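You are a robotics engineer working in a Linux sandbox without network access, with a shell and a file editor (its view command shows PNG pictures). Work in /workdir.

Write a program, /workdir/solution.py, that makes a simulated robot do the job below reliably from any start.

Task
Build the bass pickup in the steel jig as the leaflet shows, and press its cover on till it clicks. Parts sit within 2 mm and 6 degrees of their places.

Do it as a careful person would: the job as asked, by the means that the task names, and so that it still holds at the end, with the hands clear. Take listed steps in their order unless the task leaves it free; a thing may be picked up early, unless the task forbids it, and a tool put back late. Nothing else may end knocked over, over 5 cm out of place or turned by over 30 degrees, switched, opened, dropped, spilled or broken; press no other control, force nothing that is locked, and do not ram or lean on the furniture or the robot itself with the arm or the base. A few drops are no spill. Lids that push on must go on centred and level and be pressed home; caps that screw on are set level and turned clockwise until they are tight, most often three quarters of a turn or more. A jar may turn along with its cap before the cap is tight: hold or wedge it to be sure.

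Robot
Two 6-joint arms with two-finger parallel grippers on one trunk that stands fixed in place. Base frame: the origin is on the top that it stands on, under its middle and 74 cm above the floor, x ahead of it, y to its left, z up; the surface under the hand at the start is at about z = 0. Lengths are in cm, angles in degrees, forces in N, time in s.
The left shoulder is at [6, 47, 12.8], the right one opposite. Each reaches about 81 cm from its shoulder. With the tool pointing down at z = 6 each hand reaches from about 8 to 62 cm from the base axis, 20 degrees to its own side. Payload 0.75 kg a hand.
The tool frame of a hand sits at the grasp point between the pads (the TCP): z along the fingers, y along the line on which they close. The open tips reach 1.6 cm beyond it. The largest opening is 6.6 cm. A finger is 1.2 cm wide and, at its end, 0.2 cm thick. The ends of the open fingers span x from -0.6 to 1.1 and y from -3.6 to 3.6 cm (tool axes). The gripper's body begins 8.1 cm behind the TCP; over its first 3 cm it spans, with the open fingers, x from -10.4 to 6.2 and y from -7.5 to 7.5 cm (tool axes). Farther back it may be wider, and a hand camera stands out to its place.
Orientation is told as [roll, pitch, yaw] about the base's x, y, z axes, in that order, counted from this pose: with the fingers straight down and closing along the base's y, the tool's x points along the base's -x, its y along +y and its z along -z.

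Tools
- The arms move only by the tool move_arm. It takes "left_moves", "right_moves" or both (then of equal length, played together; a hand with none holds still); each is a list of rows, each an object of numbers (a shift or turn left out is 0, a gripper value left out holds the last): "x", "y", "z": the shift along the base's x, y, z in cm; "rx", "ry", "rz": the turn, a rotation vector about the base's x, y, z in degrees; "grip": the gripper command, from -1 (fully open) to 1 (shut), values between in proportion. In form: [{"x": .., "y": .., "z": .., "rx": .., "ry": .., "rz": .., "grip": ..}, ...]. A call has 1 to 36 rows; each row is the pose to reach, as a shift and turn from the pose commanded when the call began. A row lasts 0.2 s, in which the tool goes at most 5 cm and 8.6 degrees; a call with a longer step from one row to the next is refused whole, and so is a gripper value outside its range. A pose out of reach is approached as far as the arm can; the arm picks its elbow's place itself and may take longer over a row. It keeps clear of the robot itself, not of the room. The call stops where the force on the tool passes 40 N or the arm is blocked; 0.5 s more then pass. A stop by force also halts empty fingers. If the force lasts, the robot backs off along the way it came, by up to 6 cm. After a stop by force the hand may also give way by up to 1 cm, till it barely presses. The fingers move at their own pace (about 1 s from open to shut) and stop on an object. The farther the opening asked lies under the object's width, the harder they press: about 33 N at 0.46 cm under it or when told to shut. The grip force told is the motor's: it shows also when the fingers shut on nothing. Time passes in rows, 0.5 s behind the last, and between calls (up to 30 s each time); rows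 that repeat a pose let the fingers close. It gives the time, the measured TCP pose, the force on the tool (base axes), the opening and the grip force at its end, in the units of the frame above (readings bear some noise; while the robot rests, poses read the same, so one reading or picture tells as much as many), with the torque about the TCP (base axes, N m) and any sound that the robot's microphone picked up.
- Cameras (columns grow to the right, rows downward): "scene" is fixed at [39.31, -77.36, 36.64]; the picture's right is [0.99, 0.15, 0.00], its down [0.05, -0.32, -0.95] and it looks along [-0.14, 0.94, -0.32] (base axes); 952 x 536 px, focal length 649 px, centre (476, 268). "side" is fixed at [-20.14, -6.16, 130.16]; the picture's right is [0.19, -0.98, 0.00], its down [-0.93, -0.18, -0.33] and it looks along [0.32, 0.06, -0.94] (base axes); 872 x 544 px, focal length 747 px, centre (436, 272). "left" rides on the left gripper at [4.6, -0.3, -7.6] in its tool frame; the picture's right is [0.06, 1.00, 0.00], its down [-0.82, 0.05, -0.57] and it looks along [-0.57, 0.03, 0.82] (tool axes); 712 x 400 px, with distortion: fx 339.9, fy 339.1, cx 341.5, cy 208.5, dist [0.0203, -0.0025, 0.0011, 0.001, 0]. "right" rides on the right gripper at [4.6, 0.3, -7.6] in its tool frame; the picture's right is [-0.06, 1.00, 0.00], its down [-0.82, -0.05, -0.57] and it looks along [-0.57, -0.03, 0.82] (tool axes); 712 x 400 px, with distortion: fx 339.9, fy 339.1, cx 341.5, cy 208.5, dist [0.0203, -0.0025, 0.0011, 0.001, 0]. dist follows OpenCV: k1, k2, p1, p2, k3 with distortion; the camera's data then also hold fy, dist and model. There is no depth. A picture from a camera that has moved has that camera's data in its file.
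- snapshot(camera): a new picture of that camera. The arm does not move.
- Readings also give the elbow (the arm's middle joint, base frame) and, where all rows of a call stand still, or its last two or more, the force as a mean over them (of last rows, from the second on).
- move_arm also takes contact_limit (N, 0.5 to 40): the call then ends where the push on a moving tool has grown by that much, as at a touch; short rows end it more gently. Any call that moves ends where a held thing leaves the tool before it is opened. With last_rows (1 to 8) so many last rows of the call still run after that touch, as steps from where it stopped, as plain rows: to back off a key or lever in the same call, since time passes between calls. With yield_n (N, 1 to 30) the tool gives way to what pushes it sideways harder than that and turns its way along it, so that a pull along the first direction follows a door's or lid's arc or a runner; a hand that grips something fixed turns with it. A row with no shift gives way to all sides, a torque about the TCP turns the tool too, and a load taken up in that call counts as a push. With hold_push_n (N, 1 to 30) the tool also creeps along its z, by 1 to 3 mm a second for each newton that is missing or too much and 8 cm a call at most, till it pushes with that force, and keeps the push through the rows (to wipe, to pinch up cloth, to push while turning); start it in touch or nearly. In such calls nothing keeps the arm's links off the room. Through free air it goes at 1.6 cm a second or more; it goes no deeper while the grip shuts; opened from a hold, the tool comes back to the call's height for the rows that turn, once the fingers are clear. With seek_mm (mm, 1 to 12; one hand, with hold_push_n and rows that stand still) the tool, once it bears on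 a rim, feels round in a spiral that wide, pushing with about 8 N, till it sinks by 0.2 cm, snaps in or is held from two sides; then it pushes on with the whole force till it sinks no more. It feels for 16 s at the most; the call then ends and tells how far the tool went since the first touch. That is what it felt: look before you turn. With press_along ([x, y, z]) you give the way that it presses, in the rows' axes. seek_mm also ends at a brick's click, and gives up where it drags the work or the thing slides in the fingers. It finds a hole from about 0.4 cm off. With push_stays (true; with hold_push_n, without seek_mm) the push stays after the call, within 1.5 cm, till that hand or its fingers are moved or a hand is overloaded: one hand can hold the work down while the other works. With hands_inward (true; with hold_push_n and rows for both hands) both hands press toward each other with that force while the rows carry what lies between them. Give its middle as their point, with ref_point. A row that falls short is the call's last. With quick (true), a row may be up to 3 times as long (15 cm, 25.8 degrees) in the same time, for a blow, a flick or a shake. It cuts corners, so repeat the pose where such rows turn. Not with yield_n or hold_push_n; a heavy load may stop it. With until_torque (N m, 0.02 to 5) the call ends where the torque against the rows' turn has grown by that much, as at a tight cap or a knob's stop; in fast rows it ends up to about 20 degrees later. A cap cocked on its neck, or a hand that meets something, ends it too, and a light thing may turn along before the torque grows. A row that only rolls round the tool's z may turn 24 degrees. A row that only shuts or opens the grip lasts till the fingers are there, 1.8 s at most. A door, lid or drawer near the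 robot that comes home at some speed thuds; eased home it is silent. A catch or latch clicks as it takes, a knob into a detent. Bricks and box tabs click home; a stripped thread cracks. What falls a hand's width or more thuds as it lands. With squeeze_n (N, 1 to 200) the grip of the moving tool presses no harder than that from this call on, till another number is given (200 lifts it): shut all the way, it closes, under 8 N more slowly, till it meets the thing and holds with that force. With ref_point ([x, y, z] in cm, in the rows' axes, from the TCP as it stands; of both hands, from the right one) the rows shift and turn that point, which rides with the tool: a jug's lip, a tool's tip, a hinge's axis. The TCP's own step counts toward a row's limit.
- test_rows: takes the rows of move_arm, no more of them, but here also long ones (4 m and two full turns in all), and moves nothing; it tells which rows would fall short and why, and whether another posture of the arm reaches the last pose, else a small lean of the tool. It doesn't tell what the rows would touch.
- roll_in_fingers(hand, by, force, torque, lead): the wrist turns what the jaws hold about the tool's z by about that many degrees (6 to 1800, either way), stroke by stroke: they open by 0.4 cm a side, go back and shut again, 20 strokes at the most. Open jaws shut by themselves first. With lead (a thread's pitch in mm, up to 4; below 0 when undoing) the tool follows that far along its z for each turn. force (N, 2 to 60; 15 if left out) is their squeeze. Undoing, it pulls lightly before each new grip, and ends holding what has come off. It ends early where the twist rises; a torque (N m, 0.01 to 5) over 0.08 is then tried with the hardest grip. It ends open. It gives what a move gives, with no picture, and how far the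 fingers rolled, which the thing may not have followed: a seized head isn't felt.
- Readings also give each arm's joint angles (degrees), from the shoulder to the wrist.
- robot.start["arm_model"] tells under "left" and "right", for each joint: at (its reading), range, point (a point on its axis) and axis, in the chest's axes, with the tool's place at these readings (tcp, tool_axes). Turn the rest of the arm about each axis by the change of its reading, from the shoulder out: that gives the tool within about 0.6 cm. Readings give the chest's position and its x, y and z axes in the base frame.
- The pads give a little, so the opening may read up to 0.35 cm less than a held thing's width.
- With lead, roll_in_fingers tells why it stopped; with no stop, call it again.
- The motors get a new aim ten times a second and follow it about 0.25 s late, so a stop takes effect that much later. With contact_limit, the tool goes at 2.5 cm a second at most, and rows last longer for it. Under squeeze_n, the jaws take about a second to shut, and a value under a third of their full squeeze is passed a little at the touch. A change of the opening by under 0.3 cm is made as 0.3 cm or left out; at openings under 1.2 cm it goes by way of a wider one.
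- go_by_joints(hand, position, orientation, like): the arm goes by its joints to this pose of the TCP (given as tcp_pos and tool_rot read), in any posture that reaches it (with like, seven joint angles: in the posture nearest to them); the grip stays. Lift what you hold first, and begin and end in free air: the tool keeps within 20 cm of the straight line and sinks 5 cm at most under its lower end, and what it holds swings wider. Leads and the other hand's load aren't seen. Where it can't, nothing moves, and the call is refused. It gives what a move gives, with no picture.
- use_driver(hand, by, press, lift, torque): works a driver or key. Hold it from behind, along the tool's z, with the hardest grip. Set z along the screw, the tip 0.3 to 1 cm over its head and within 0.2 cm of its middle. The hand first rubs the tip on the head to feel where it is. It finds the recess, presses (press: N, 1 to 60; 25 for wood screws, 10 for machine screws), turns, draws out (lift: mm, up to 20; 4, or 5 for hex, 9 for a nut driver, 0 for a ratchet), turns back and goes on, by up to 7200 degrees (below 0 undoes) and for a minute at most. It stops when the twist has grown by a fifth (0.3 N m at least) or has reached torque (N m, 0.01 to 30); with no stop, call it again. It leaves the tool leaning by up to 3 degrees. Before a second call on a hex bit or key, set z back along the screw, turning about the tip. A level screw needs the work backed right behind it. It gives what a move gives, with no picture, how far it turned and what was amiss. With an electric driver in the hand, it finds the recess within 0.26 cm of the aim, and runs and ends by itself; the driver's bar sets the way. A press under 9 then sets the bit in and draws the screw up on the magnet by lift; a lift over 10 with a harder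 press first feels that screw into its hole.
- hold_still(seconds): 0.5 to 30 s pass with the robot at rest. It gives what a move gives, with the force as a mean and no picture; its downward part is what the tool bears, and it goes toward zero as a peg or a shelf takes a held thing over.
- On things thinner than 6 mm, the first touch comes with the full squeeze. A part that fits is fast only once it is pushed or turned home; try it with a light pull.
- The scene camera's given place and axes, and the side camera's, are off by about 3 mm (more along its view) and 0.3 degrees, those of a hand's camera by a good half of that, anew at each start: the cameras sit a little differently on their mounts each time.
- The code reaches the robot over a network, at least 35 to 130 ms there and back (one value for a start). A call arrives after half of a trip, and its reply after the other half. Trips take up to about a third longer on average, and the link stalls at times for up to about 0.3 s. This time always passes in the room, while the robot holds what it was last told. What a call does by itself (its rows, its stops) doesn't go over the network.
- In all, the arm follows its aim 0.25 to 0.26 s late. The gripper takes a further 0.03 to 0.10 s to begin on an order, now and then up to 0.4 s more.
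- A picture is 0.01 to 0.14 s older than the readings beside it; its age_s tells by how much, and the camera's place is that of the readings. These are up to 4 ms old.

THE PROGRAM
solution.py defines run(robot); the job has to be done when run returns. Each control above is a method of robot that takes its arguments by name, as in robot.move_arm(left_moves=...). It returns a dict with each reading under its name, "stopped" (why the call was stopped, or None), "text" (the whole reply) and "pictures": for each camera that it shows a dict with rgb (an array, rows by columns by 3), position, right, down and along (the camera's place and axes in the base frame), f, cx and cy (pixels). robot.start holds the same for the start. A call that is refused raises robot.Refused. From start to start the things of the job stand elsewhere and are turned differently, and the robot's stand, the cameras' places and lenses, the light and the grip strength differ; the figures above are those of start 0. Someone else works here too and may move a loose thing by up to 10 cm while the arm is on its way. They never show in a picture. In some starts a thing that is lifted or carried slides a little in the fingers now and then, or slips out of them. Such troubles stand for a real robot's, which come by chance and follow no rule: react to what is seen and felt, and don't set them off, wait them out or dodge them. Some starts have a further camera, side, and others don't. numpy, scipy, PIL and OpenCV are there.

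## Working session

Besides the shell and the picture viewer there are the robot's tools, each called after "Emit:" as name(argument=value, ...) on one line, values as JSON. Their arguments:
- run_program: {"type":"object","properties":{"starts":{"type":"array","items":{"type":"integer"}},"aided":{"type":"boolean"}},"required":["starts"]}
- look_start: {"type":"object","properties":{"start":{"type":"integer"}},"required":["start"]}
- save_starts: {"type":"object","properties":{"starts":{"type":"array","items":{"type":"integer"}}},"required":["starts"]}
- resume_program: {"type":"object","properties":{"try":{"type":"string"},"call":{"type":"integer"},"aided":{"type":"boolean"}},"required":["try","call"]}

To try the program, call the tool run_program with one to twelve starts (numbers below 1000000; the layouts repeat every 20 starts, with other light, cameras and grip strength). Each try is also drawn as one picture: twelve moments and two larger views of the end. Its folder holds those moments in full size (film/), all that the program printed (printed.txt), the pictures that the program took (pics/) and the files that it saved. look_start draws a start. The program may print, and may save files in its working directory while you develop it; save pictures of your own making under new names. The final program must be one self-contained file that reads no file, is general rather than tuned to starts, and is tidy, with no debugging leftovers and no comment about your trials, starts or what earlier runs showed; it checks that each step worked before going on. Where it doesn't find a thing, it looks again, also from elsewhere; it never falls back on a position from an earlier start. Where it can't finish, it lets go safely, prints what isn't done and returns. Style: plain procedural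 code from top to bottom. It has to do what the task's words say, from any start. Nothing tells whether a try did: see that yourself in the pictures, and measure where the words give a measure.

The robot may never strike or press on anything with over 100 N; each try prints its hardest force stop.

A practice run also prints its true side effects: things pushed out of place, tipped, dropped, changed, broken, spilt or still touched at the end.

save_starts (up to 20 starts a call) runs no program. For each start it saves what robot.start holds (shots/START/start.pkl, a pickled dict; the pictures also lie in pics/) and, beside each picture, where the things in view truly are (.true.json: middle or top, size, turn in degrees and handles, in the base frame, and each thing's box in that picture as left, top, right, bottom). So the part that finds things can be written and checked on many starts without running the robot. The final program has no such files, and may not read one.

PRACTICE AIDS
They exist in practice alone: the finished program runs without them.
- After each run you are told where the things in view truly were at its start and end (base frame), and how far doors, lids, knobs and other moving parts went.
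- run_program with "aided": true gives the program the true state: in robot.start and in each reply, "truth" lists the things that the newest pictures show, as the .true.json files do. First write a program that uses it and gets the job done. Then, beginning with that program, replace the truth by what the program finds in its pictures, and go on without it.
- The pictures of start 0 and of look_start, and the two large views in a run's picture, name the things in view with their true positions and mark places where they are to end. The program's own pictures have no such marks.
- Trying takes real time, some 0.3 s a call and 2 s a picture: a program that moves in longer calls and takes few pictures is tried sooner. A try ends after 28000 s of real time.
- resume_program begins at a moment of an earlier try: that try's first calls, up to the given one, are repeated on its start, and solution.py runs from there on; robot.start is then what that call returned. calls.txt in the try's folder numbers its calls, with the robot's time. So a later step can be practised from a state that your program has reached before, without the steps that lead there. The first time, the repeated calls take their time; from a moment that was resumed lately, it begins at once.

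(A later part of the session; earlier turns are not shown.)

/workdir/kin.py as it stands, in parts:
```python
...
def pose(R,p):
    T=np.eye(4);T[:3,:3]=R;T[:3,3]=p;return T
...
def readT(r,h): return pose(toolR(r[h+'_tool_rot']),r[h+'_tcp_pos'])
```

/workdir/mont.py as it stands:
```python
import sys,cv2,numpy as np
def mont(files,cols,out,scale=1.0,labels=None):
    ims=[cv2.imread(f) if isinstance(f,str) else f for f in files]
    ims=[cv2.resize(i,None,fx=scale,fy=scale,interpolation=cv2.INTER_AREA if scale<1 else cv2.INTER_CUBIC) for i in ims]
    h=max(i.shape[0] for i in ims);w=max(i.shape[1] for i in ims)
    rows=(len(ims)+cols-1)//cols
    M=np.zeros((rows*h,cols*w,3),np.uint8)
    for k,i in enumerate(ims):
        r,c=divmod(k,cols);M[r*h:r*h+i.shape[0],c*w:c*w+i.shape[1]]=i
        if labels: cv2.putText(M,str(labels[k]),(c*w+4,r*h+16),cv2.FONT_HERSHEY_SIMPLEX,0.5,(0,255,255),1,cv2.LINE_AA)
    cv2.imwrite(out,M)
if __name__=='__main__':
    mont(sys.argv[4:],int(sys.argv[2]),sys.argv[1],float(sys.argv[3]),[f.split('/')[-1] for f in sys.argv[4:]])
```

```bash
cd /workdir
cat > vis.py <<'EOF'
import numpy as np,cv2
from kin import *
def inv(T):
    R=T[:3,:3].T;return pose(R,-R@T[:3,3])
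def tf(T,P): return np.asarray(P)@T[:3,:3].T+T[:3,3]
def expo(x): return pose(cv2.Rodrigues(np.array(x[3:6],float))[0],x[:3])
def logm(T): return np.r_[T[:3,3],Rot.from_matrix(T[:3,:3]).as_rotvec()]
def mkview(pic):
    R=np.c_[pic['right'],pic['down'],pic['along']];u,_,vt=np.linalg.svd(R)
    return dict(rgb=pic['rgb'],img=pic['rgb'].astype(np.float32),T=pose(u@vt,pic['position']),f=np.array([pic['f'],pic.get('fy',pic['f'])]),c=np.array([pic['cx'],pic['cy']]),dist=np.array(pic.get('dist',np.zeros(5)),float),free=None)
def project(v,Pc):
    x=Pc[...,0]/Pc[...,2];y=Pc[...,1]/Pc[...,2];k1,k2,p1,p2,k3=v['dist'];r=np.minimum(x*x+y*y,4)
    s=1+r*(k1+r*(k2+r*k3))
    return np.stack([x*s+2*p1*x*y+p2*(r+2*x*x),y*s+p1*(r+2*y*y)+2*p2*x*y],-1)*v['f']+v['c']
def line(a,b,n,kind=0):
    a=np.array(a,float);b=np.array(b,float);t=(np.arange(n)+0.5)/n
    return np.c_[a+(b-a)*t[:,None],np.tile((b-a)/np.linalg.norm(b-a),(n,1)),np.full(n,kind)]
def rect(u,v,w,hu,hv,nu,nv,cut=0.15,kind=0):
    return np.vstack([line([u-hu+cut,v-hv,w],[u+hu-cut,v-hv,w],nu,kind),line([u+hu,v-hv+cut,w],[u+hu,v+hv-cut,w],nv,kind),line([u+hu-cut,v+hv,w],[u-hu+cut,v+hv,w],nu,kind),line([u-hu,v+hv-cut,w],[u-hu,v-hv+cut,w],nv,kind)])
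def ring(u,v,w,r,n,kind=0):
    a=np.arange(n)*2*np.pi/n
    return np.c_[u+r*np.cos(a),v+r*np.sin(a),np.full(n,w),-np.sin(a),np.cos(a),np.zeros(n),np.full(n,kind)]
def hidden(boxes,P,eye,eps=0.03):
    d=eye-P;d=np.where(np.abs(d)<1e-9,1e-9,d)
    B=np.array(boxes,float);lo=B[:,None,:3]+eps;hi=B[:,None,3:]-eps
    a=(lo-P)/d;b=(hi-P)/d
    t0=np.minimum(a,b).max(2);t1=np.maximum(a,b).min(2)
    return ((t1>np.maximum(t0,0))&(t0<1)).any(0)
def box(u,v,hu,hv,w0,w1): return [u-hu,v-hv,w0,u+hu,v+hv,w1]
def measure(v,M,Tco,R,floor=0.02):
    E=M['edges'];eye=inv(Tco)[:3,3]
    Pc=tf(Tco,E[:,:3]);px=project(v,Pc);t=project(v,tf(Tco,E[:,:3]+0.01*E[:,3:6]))-px
    t/=np.linalg.norm(t,axis=1,keepdims=True)+1e-12;n=np.c_[t[:,1],-t[:,0]]
    H,W=v['img'].shape[:2]
    ok=(Pc[:,2]>1)&(px[:,0]>3)&(px[:,0]<W-4)&(px[:,1]>3)&(px[:,1]<H-4)&~hidden(M['boxes'],E[:,:3],eye)
    if v['free'] is not None:
        ok[ok]=v['free'][px[ok,1].astype(int),px[ok,0].astype(int)]>0
    i=np.nonzero(ok)[0]
    if len(i)==0: return i,px[i],n[i],np.zeros(0),np.zeros(0)
    s=np.arange(-R-2,R+2.01,0.5)
    prof=0
    for o in (-1.5,0,1.5):
        X=(px[i]+o*t[i])[:,None]+s[None,:,None]*n[i][:,None]
        prof=prof+cv2.remap(v['img'],X.astype(np.float32),None,cv2.INTER_CUBIC,borderMode=cv2.BORDER_REPLICATE)/3
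    d=prof[:,3:]-prof[:,:-3];sm=(s[3:]+s[:-3])/2
    g=np.linalg.norm(d,axis=2)/(prof.mean((1,2))[:,None]+30)
    pol=E[i,6][:,None];g=np.where(pol*d.sum(2)<0,0,g)
    pk=(g[:,1:-1]>=g[:,:-2])&(g[:,1:-1]>g[:,2:])&(g[:,1:-1]>floor)
    sc=pk*np.sqrt(g[:,1:-1])*np.exp(-0.5*(sm[1:-1]/(0.6*R))**2)
    k=sc.argmax(1)+1;j=np.arange(len(i));a,b,c=g[j,k-1],g[j,k],g[j,k+1]
    off=sm[k]+0.25*(a-c)/np.minimum(a-2*b+c,-1e-9)
    return i,px[i],n[i],off,np.where(sc.max(1)>0,b,0)
def jac(v,Tco,P,n):
    Pc=tf(Tco,P);a=n*v['f']/Pc[:,2:3]
    g=np.c_[a,-(a*Pc[:,:2]).sum(1)/Pc[:,2]]@Tco[:3,:3]
    return np.c_[g,np.cross(P,g)]
def fit(v,M,Tco,sig=(1,1,1,.1,.1,.1),Rs=(10,8,6,4,3,3,2,2,2)):
    T0=Tco;Wp=np.diag(1/np.array(sig,float)**2)
    for R in Rs:
        i,px,n,off,g=measure(v,M,Tco,R)
        J=jac(v,Tco,M['edges'][i,:3],n);w0=np.minimum(g/0.15,1);e=logm(inv(T0)@Tco);x=np.zeros(6)
        for c in (R*0.5,R*0.3,max(R*0.2,0.5)):
            w=w0/(1+((off-J@x)/c)**2)**2
            A=(J*w[:,None]).T@J+Wp;x=np.linalg.solve(A,J.T@(w*off)-Wp@e)
        Tco=Tco@expo(x)
    r=off-J@x
    return Tco,dict(n=len(i),good=np.mean((g>0.04)&(abs(r)<1)) if len(i) else 0,rms=np.sqrt((w*r*r).sum()/(w.sum()+1e-9)),cov=np.linalg.inv(A))
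def draw(v,M,Tco,scale=2,pad=20,im=None):
    i,px,n,off,g=measure(v,M,Tco,2)
    if im is None: im=cv2.resize(v['rgb'][:,:,::-1],None,fx=scale,fy=scale,interpolation=cv2.INTER_CUBIC)
    for p,o,gg in zip(px,off,g):
        cv2.circle(im,tuple(np.round(((p+0.5)*scale-0.5)*16).astype(int)),14,(0,255,0) if gg>0.04 and abs(o)<1 else (255,0,255),-1,cv2.LINE_AA,4)
    if pad is None or len(px)==0: return im
    lo=np.maximum(px.min(0)-pad,0).astype(int)*scale;hi=(px.max(0)+pad).astype(int)*scale
    return im[lo[1]:hi[1],lo[0]:hi[0]]
EOF
python3 - <<'EOF'
import pickle
from vis import *
from mont import mont
L,M=pickle.load(open('runs/007_start15/log.pkl','rb'))
L2,M2=pickle.load(open('runs/006_start16/log.pkl','rb'))
z=lambda im,x,y,w,h,s:cv2.resize(np.clip(255*(im[y:y+h,x:x+w,::-1]/255.)**0.7,0,255).astype(np.uint8),None,fx=s,fy=s,interpolation=cv2.INTER_CUBIC)
c=[l['pic']['rgb'] for l in L if l['tag']=='coil'];j=[l['pic']['rgb'] for l in L if l['tag']=='jig'];p=[l['pic']['rgb'] for l in L2 if l['tag']=='plate']
ims=[z(c[5],215,40,150,90,6),z(c[3],210,160,150,90,6),z(p[3],190,10,150,90,6),z(j[0],250,110,150,90,6),z(j[6],270,40,150,90,6),z(j[7],270,130,150,90,6)]
mont(ims,2,'tmp/a.png')
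EOF
```

```text
(no output)
```

View /workdir/tmp/a.png

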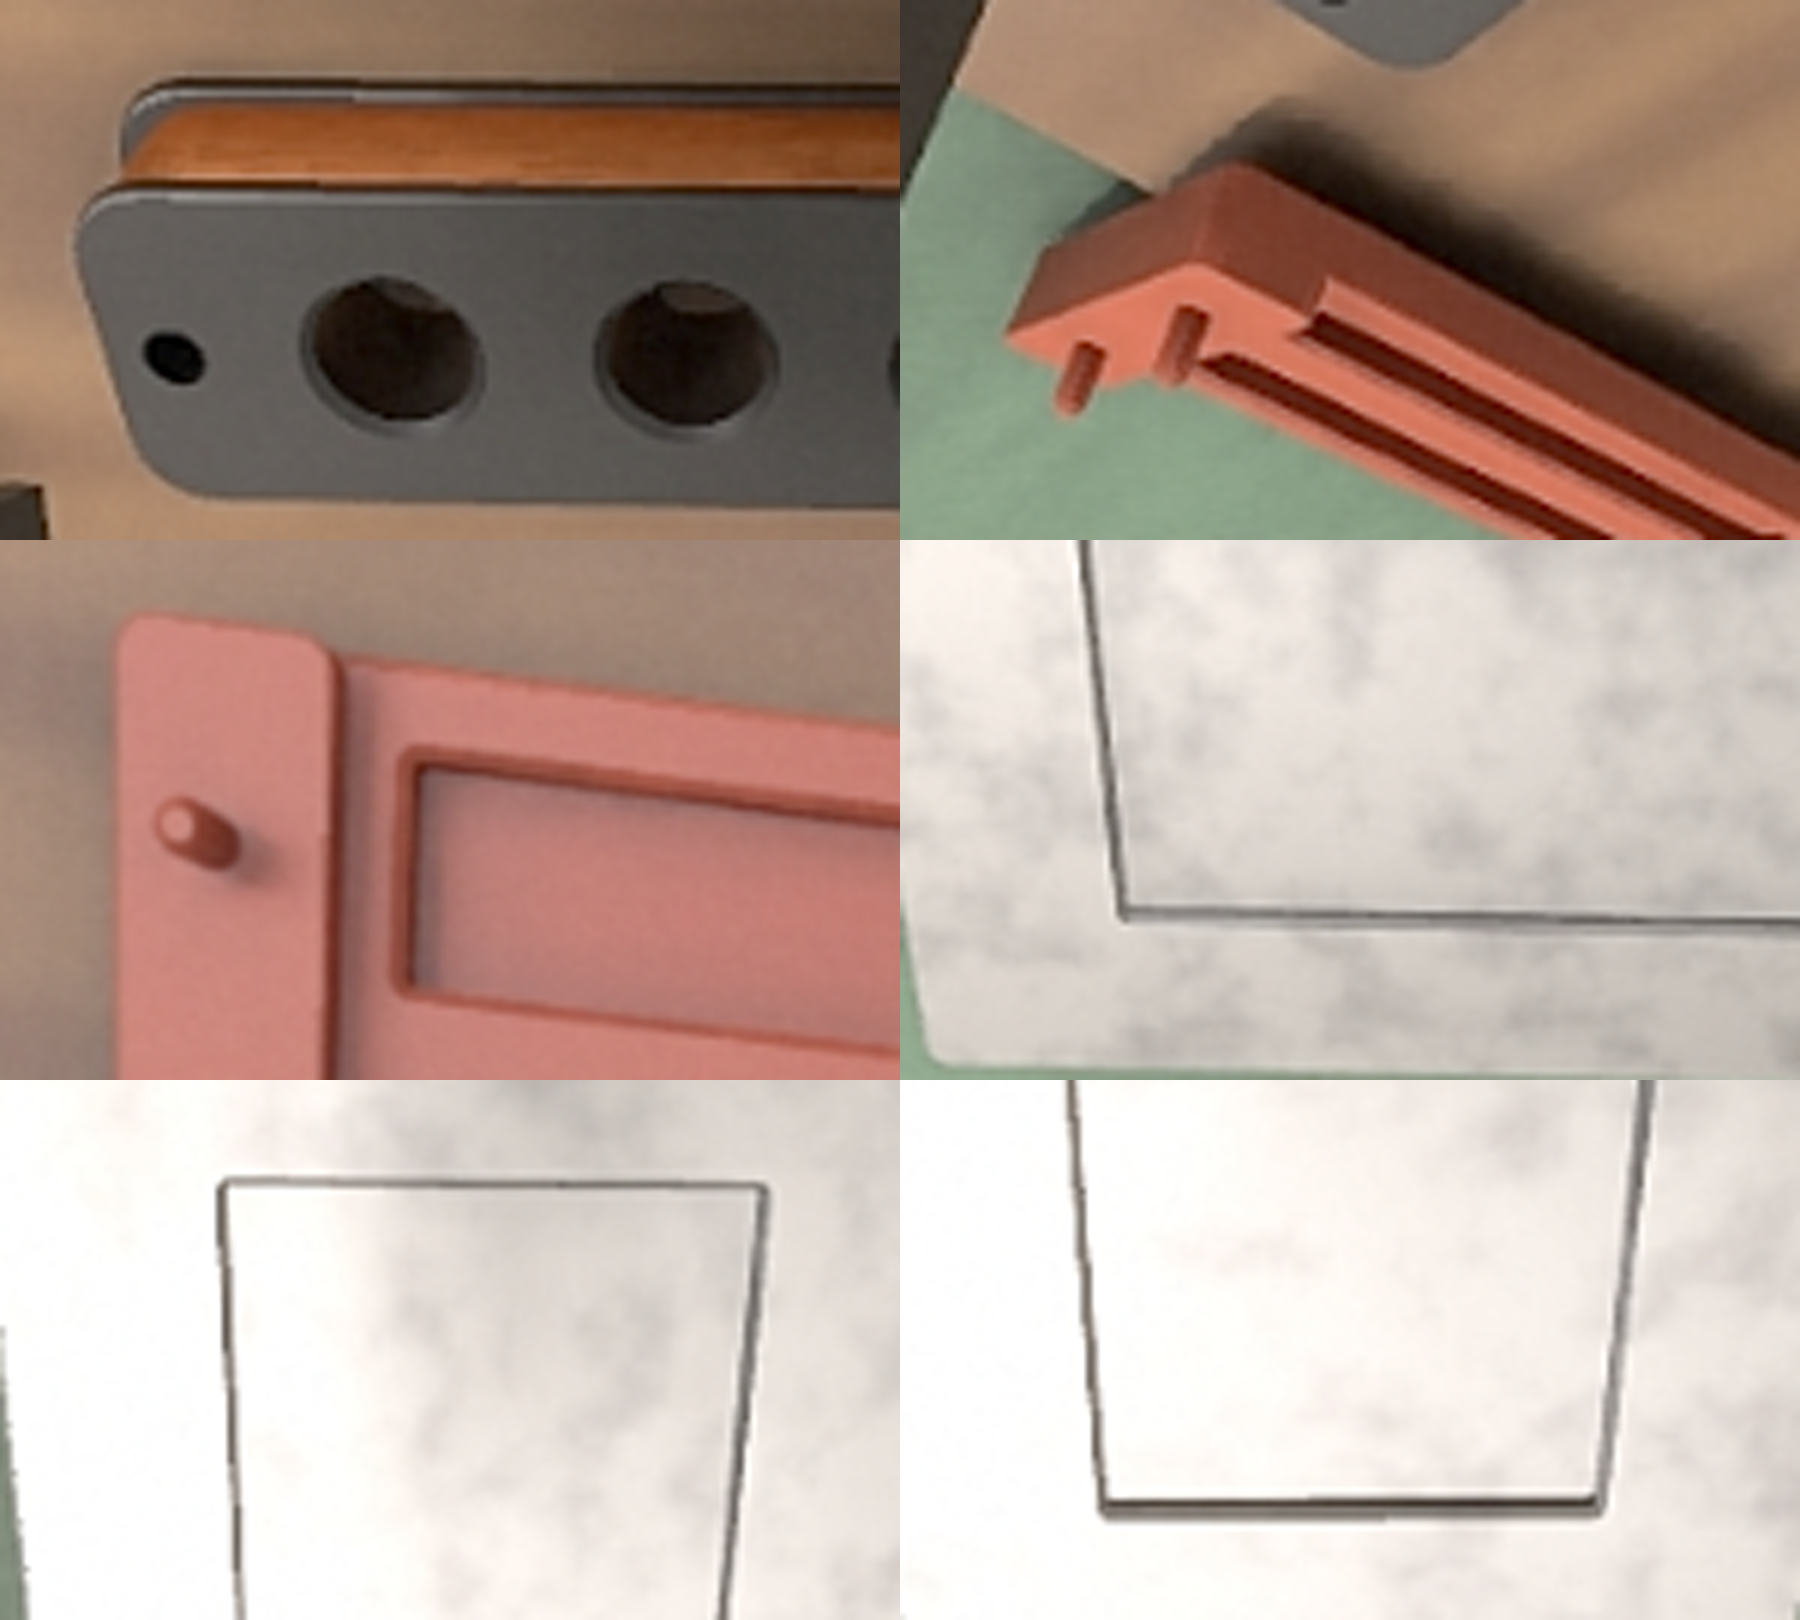

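```bash
cd /workdir; cat >> vis.py <<'EOF'
def channels(v,blur=1.5):
    if 'ch' not in v:
        im=cv2.GaussianBlur(v['img'],(0,0),1.0);m=cv2.GaussianBlur(im.mean(2),(0,0),3)+30
        gx=cv2.Sobel(im,-1,1,0)/8;gy=cv2.Sobel(im,-1,0,1)/8
        a,b,c=(gx*gx).sum(2),(gx*gy).sum(2),(gy*gy).sum(2)
        mag=np.sqrt(a+c)/m;ang=0.5*np.arctan2(2*b,a-c)
        s=np.clip((mag-0.012)/0.05,0,1)
        if v['free'] is not None: s=s*(v['free']>0)
        v['ch']=np.array([cv2.GaussianBlur(cv2.dilate((s*np.cos(ang-k*np.pi/8)**8).astype(np.float32),np.ones((3,3))),(0,0),blur) for k in range(8)])
    return v['ch']
def search(v,M,Tcos,rad,top=5,step=2):
    ch=channels(v);H,W=ch.shape[1:];out=[]
    g=np.arange(-rad,rad+1,step);dx,dy=[a.ravel() for a in np.meshgrid(g,g)]
    for Tco in Tcos:
        E=M['edges'];E=E[~hidden(M['boxes'],E[:,:3],inv(Tco)[:3,3])]
        px=project(v,tf(Tco,E[:,:3]));t=project(v,tf(Tco,E[:,:3]+0.01*E[:,3:6]))-px
        k=np.round(np.arctan2(-t[:,0],t[:,1])/(np.pi/8)).astype(int)%8
        X=np.round(px[:,:1]).astype(int)+dx;Y=np.round(px[:,1:]).astype(int)+dy
        sc=(ch[k[:,None],np.clip(Y,0,H-1),np.clip(X,0,W-1)]*((X>=0)&(X<W)&(Y>=0)&(Y<H))).mean(0).reshape(len(g),-1).astype(np.float32)
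        pk=np.nonzero((sc==cv2.dilate(sc,np.ones((5,5)))).ravel())[0]
        for j in pk[np.argsort(-sc.ravel()[pk])[:top]]:
            a=Tco[:3,3]/Tco[2,3];b=a+[dx[j]/v['f'][0],dy[j]/v['f'][1],0]
            r=np.cross(a,b)/np.linalg.norm(a)/np.linalg.norm(b)
            out.append((sc.ravel()[j],expo(np.r_[0,0,0,r])@Tco))
    out.sort(key=lambda o:-o[0])
    return out[:top]
def locate(v,M,Tco,rad=40,sig=(1,1,1,.1,.1,.1)):
    Ts=[]
    for a in (-0.06,0,0.06):
        for s in (0.95,1,1.05):
            T=Tco@expo([0,0,0,0,0,a]);T[:3,3]*=s;Ts.append(T)
    res=[fit(v,M,T,sig) for s,T in search(v,M,Ts,rad)]
    return max(res,key=lambda r:r[1]['good']*r[1]['n'])
def freemask(ims):
    med=np.percentile(np.array(ims).astype(np.float32).max(3),85,axis=0)
    m=(med<62).astype(np.uint8);m[:115]=0
    return 1-cv2.dilate(m,np.ones((9,9)))
EOF
cat > models.py <<'EOF'
from vis import *
def jig(pu=4.72,pv=2.42,ou=7.2,ov=4.5):
    E=[rect(0,0,2,ou,ov,24,16,0.4,0),rect(0,0,2,pu,pv,20,12,0.2,1)]
    return dict(edges=np.vstack(E),boxes=[box(0,0,7.2,4.5,0,1.7)])
def plate(bu=3.45,bh=1.1,dh=0.7,pv=1.15,hu=3.15,hv=0.73,pinu=4.0,pinv=1.15,pinr=0.09):
    E=[rect(s*(4.6+bu)/2,0,bh,(4.6-bu)/2,2.3,2,12,0.25) for s in (-1,1)]
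    E+=[line([-3.3,s*2.3,dh],[3.3,s*2.3,dh],14) for s in (-1,1)]+[rect(0,0,0,4.6,2.3,14,8,0.3)]
    E+=[rect(0,s*pv,dh,hu,hv,14,4,0.15,1) for s in (-1,1)]
    E+=[ring(a*pinu,s*pinv,1.8,pinr,4) for s in (-1,1) for a in (-1,1)]
    return dict(edges=np.vstack(E),boxes=[box(0,0,4.6,2.3,0,dh)]+[box(s*(4.6+bu)/2,0,(4.6-bu)/2,2.3,0,bh) for s in (-1,1)])
def coil(pitch=1.78,hr=0.5,pinu=4.0,pinr=0.19,hw=1.22,hv=1.1):
    E=[rect(0,0,1.3,4.5,hv,18,4,0.55),rect(0,0,0,4.5,1.1,10,3,0.55)]+[ring((k-1.5)*pitch,0,hw,hr,14,1) for k in range(4)]+[ring(s*pinu,0,1.3,pinr,8,1) for s in (-1,1)]
    return dict(edges=np.vstack(E),boxes=[box(0,0,4.5,1.1,0,1.1)])
def cover(pitch=1.78,hr=0.55,pv=1.15,hu=4.85,hv=2.55):
    E=[rect(0,0,2.3,hu,hv,18,10,0.35),rect(0,0,0,4.85,2.55,14,8,0.35)]+[ring((k-1.5)*pitch,s*pv,2.3,hr,12,1) for k in range(4) for s in (-1,1)]
    return dict(edges=np.vstack(E),boxes=[box(0,0,4.85,2.55,0,2.3)])
def bar():
    return dict(edges=np.vstack([rect(0,0,0.8,3,0.6,16,4,0.1),rect(0,0,0,3,0.6,12,3,0.1)]),boxes=[box(0,0,3,0.6,0,0.8)])
EOF
cat > t1.py <<'EOF'
import pickle,time
from models import *
from mont import mont
np.set_printoptions(suppress=True,precision=2,linewidth=200)
out={};ims=[]
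for run,J in (('007_start15',[25,8,0]),('005_start16',[15,3,0])):
    L,_=pickle.load(open(f'runs/{run}/log.pkl','rb'))
    Tj=pose(rz(np.pi/2),J)
    for h in SG:
        free=freemask([l['pic']['rgb'] for l in L if l['cam']==h])
        for k,l in enumerate(L):
            if l['tag']!='jig' or l['cam']!=h: continue
            v=mkview(l['pic']);v['free']=free;t=time.time()
            T,q=locate(v,jig(),inv(v['T'])@Tj)
            Tc=Tj@inv(T);Tt=readT(l['read'],h);Ttrue=Tc@inv(v['T'])@Tt
            if q['good']>0.8 and q['n']>70:
                out.setdefault((run,h),[]).append((k,T,q))
                if run[2]=='7': print(h,ik(h,Tt).round(),q['n'],'%.2f %.2f'%(q['good'],q['rms']),Ttrue[:3,3]-Tt[:3,3],Rot.from_matrix(Ttrue[:3,:3]@Tt[:3,:3].T).as_rotvec(degrees=True),ik(h,Ttrue)-ik(h,Tt))
            if k%5==0: ims.append(draw(v,jig(),T,1,None))
pickle.dump(out,open('tmp/jigfits.pkl','wb'));print({k:len(v) for k,v in out.items()})
mont(ims[:9],3,'tmp/a.png',0.8)
EOF
python3 t1.py
```

```text
left [ 55.  22.  80.  15.  79. 141.] 128 0.81 0.24 [ 0.19 -0.49 -0.17] [-1.22 -0.66 -2.47] [ 0.1   0.61 -0.61  0.14 -0.7  -2.68]
{('007_start15', 'left'): 1, ('005_start16', 'left'): 9, ('005_start16', 'right'): 6}
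```

View /workdir/tmp/a.png

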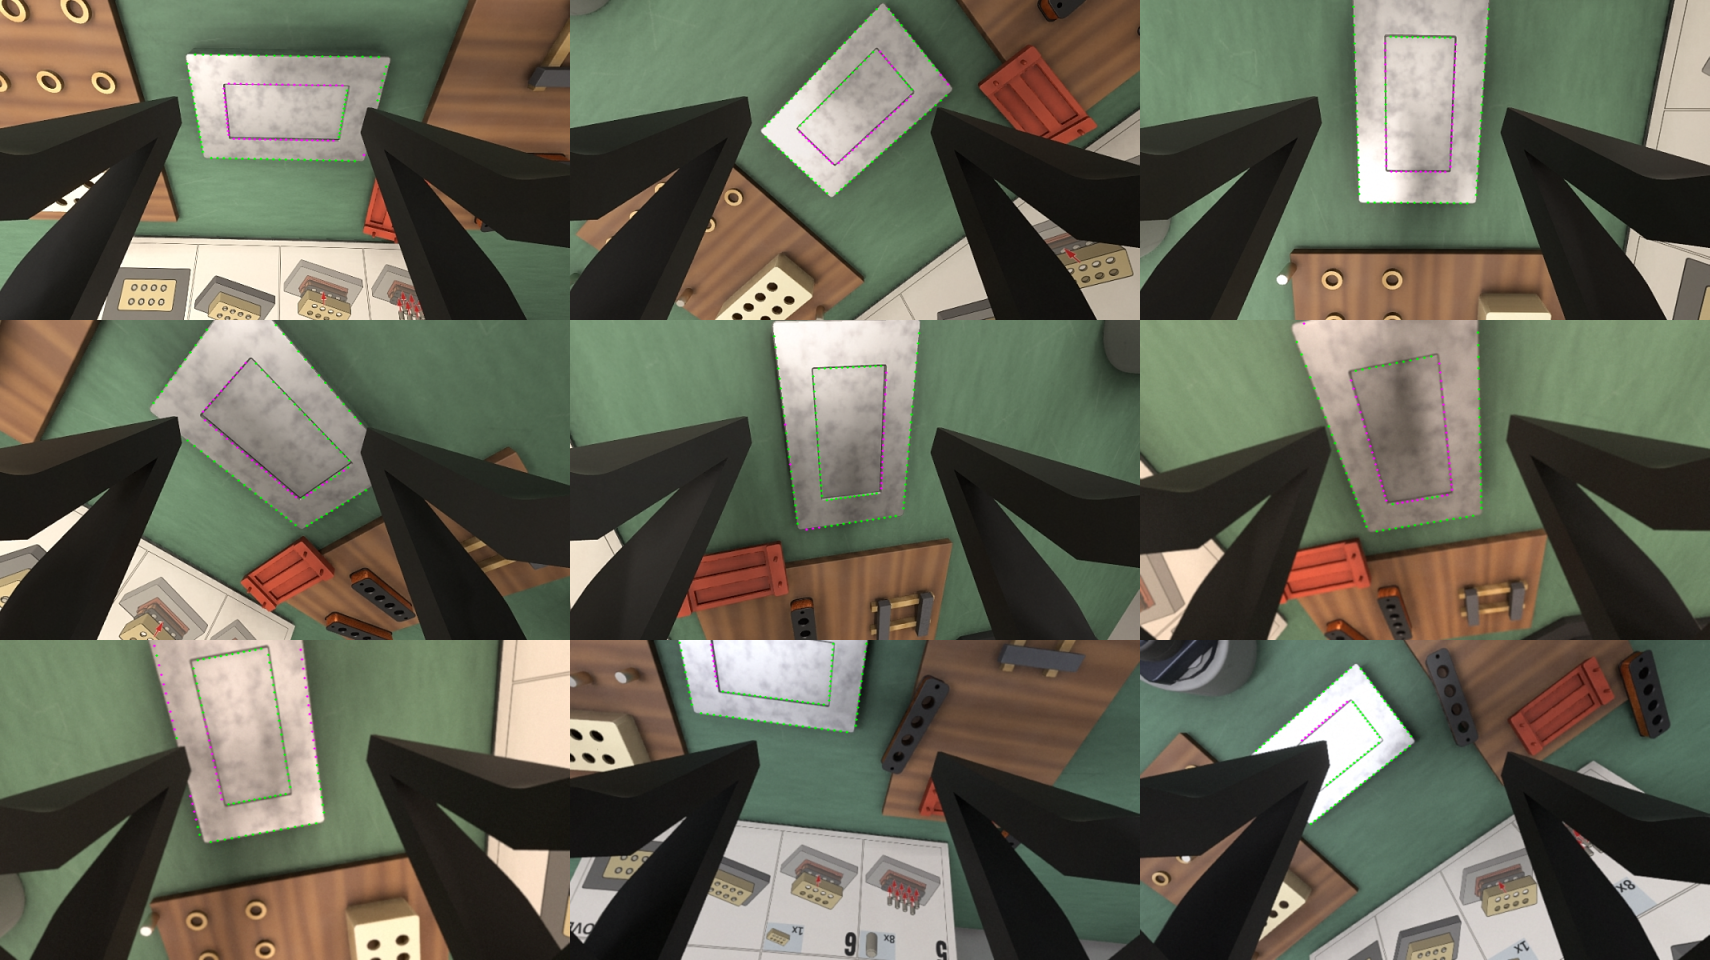

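```bash
cd /workdir; cat > t2.py <<'EOF'
import pickle,time,inspect,sys
from models import *
from mont import mont
np.set_printoptions(suppress=True,precision=2,linewidth=200)
def geofit(fn,views,names,prior=0.1):
    p={k:v.default for k,v in inspect.signature(fn).parameters.items()}
    Ts=[T for v,T in views]
    for R in (5,4,4,3,3,2,2,2):
        M=fn(**p);dE=[(fn(**{**p,k:p[k]+1e-3})['edges'][:,:3]-M['edges'][:,:3])/1e-3 for k in names]
        nP=len(names);rows=[]
        for k,(v,_) in enumerate(views):
            i,px,n,off,g=measure(v,M,Ts[k],R);J=jac(v,Ts[k],M['edges'][i,:3],n)
            A=np.zeros((len(i),nP+6*len(views)));A[:,nP+6*k:nP+6*k+6]=J
            for a in range(nP): A[:,a]=(J[:,:3]*dE[a][i]).sum(1)
            rows.append((A,off,np.minimum(g/0.15,1)))
        A=np.vstack([r[0] for r in rows]);b=np.concatenate([r[1] for r in rows]);w0=np.concatenate([r[2] for r in rows]);x=np.zeros(A.shape[1])
        for c in (R*.6,R*.4,R*.3):
            w=w0/(1+((b-A@x)/c)**2)**2;H=(A*w[:,None]).T@A+np.eye(A.shape[1])*4;x=np.linalg.solve(H,A.T@(w*b))
        for a,k in enumerate(names): p[k]+=x[a]
        Ts=[T@expo(x[nP+6*k:nP+6*k+6]) for k,T in enumerate(Ts)]
    print(fn.__name__,len(views),{k:round(float(p[k]),3) for k in names},'rms',np.sqrt((w*(b-A@x)**2).sum()/w.sum()).round(2))
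    return fn(**p),Ts
def load(run,tag,fn,Tw,ming=0.5):
    L,_=pickle.load(open(f'runs/{run}/log.pkl','rb'));out=[]
    for h in SG:
        ls=[l for l in L if l['cam']==h]
        if not ls: continue
        free=freemask([l['pic']['rgb'] for l in ls])
        for l in ls:
            if l['tag']!=tag: continue
            v=mkview(l['pic']);v['free']=free;v['l']=l
            T,q=locate(v,fn(),inv(v['T'])@Tw)
            if q['good']>ming and q['n']>60: out.append((v,T))
    return out
if __name__=='__main__':
    Z=rz(np.pi/2);ims=[]
    for fn,views,names in ((jig,load('007_start15','jig',jig,pose(Z,[25,8,0])),['pu','pv','ov']),
      (plate,load('006_start16','plate',plate,pose(Z,[25.8,23.5,.9]),0.3),['bu','bh','dh','pv','hu','hv','pinu','pinv']),
      (coil,load('007_start15','coil',coil,pose(Z,[30,28.5,.9]),0.3),['pitch','hr','pinu','pinr','hw','hv']),
      (cover,load('007_start15','cover',cover,pose(Z,[33,-12.5,.9]),0.3),['pitch','hr','pv','hv'])):
        M,Ts=geofit(fn,views,names)
        for k in (1,3): ims.append(draw(views[k][0],M,Ts[k],3)[:560,:620])
    mont(ims[2:],3,'tmp/a.png')
EOF
python3 t2.py
```

```text
jig 31 {'pu': 4.597, 'pv': 2.31, 'ov': 4.467} rms 0.23
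plate 6 {'bu': 3.419, 'bh': 0.616, 'dh': -0.001, 'pv': 1.146, 'hu': 3.004, 'hv': 0.618, 'pinu': 3.749, 'pinv': 1.104} rms 0.18
coil 11 {'pitch': 1.809, 'hr': 0.513, 'pinu': 3.974, 'pinr': 0.196, 'hw': 1.111, 'hv': 1.099} rms 0.21
cover 10 {'pitch': 1.764, 'hr': 0.525, 'pv': 1.249, 'hv': 2.547} rms 0.17
```

View /workdir/tmp/a.png

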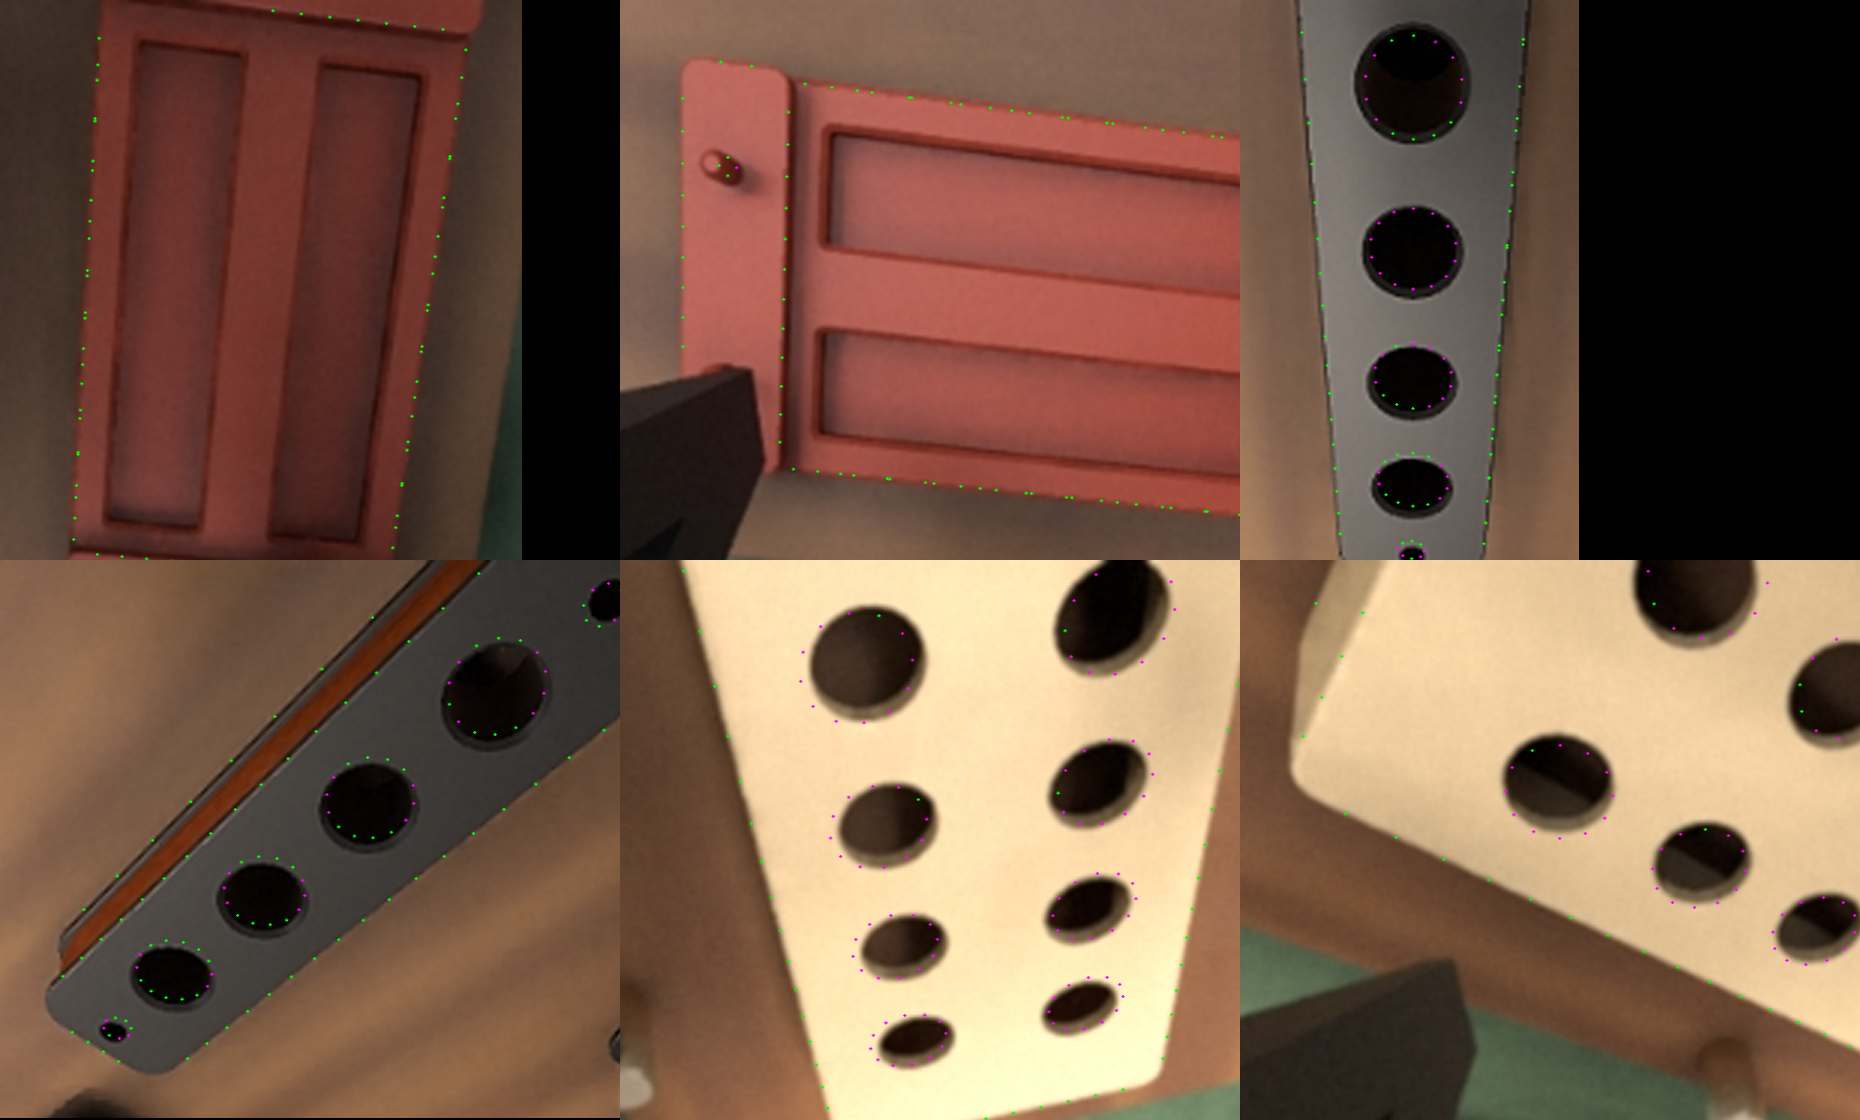

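```bash
cd /workdir; ls; wc -l *.py
```

```text
__pycache__
dev.py
kin.py
kin0.py
models.py
mont.py
pics
plot.py
runs
shots
solution.py
start0
t1.py
t2.py
tmp
vis.py
   55 dev.py
   27 kin.py
   31 kin0.py
   18 models.py
   13 mont.py
   17 plot.py
   22 solution.py
   21 t1.py
   43 t2.py
  112 vis.py
  359 total
```

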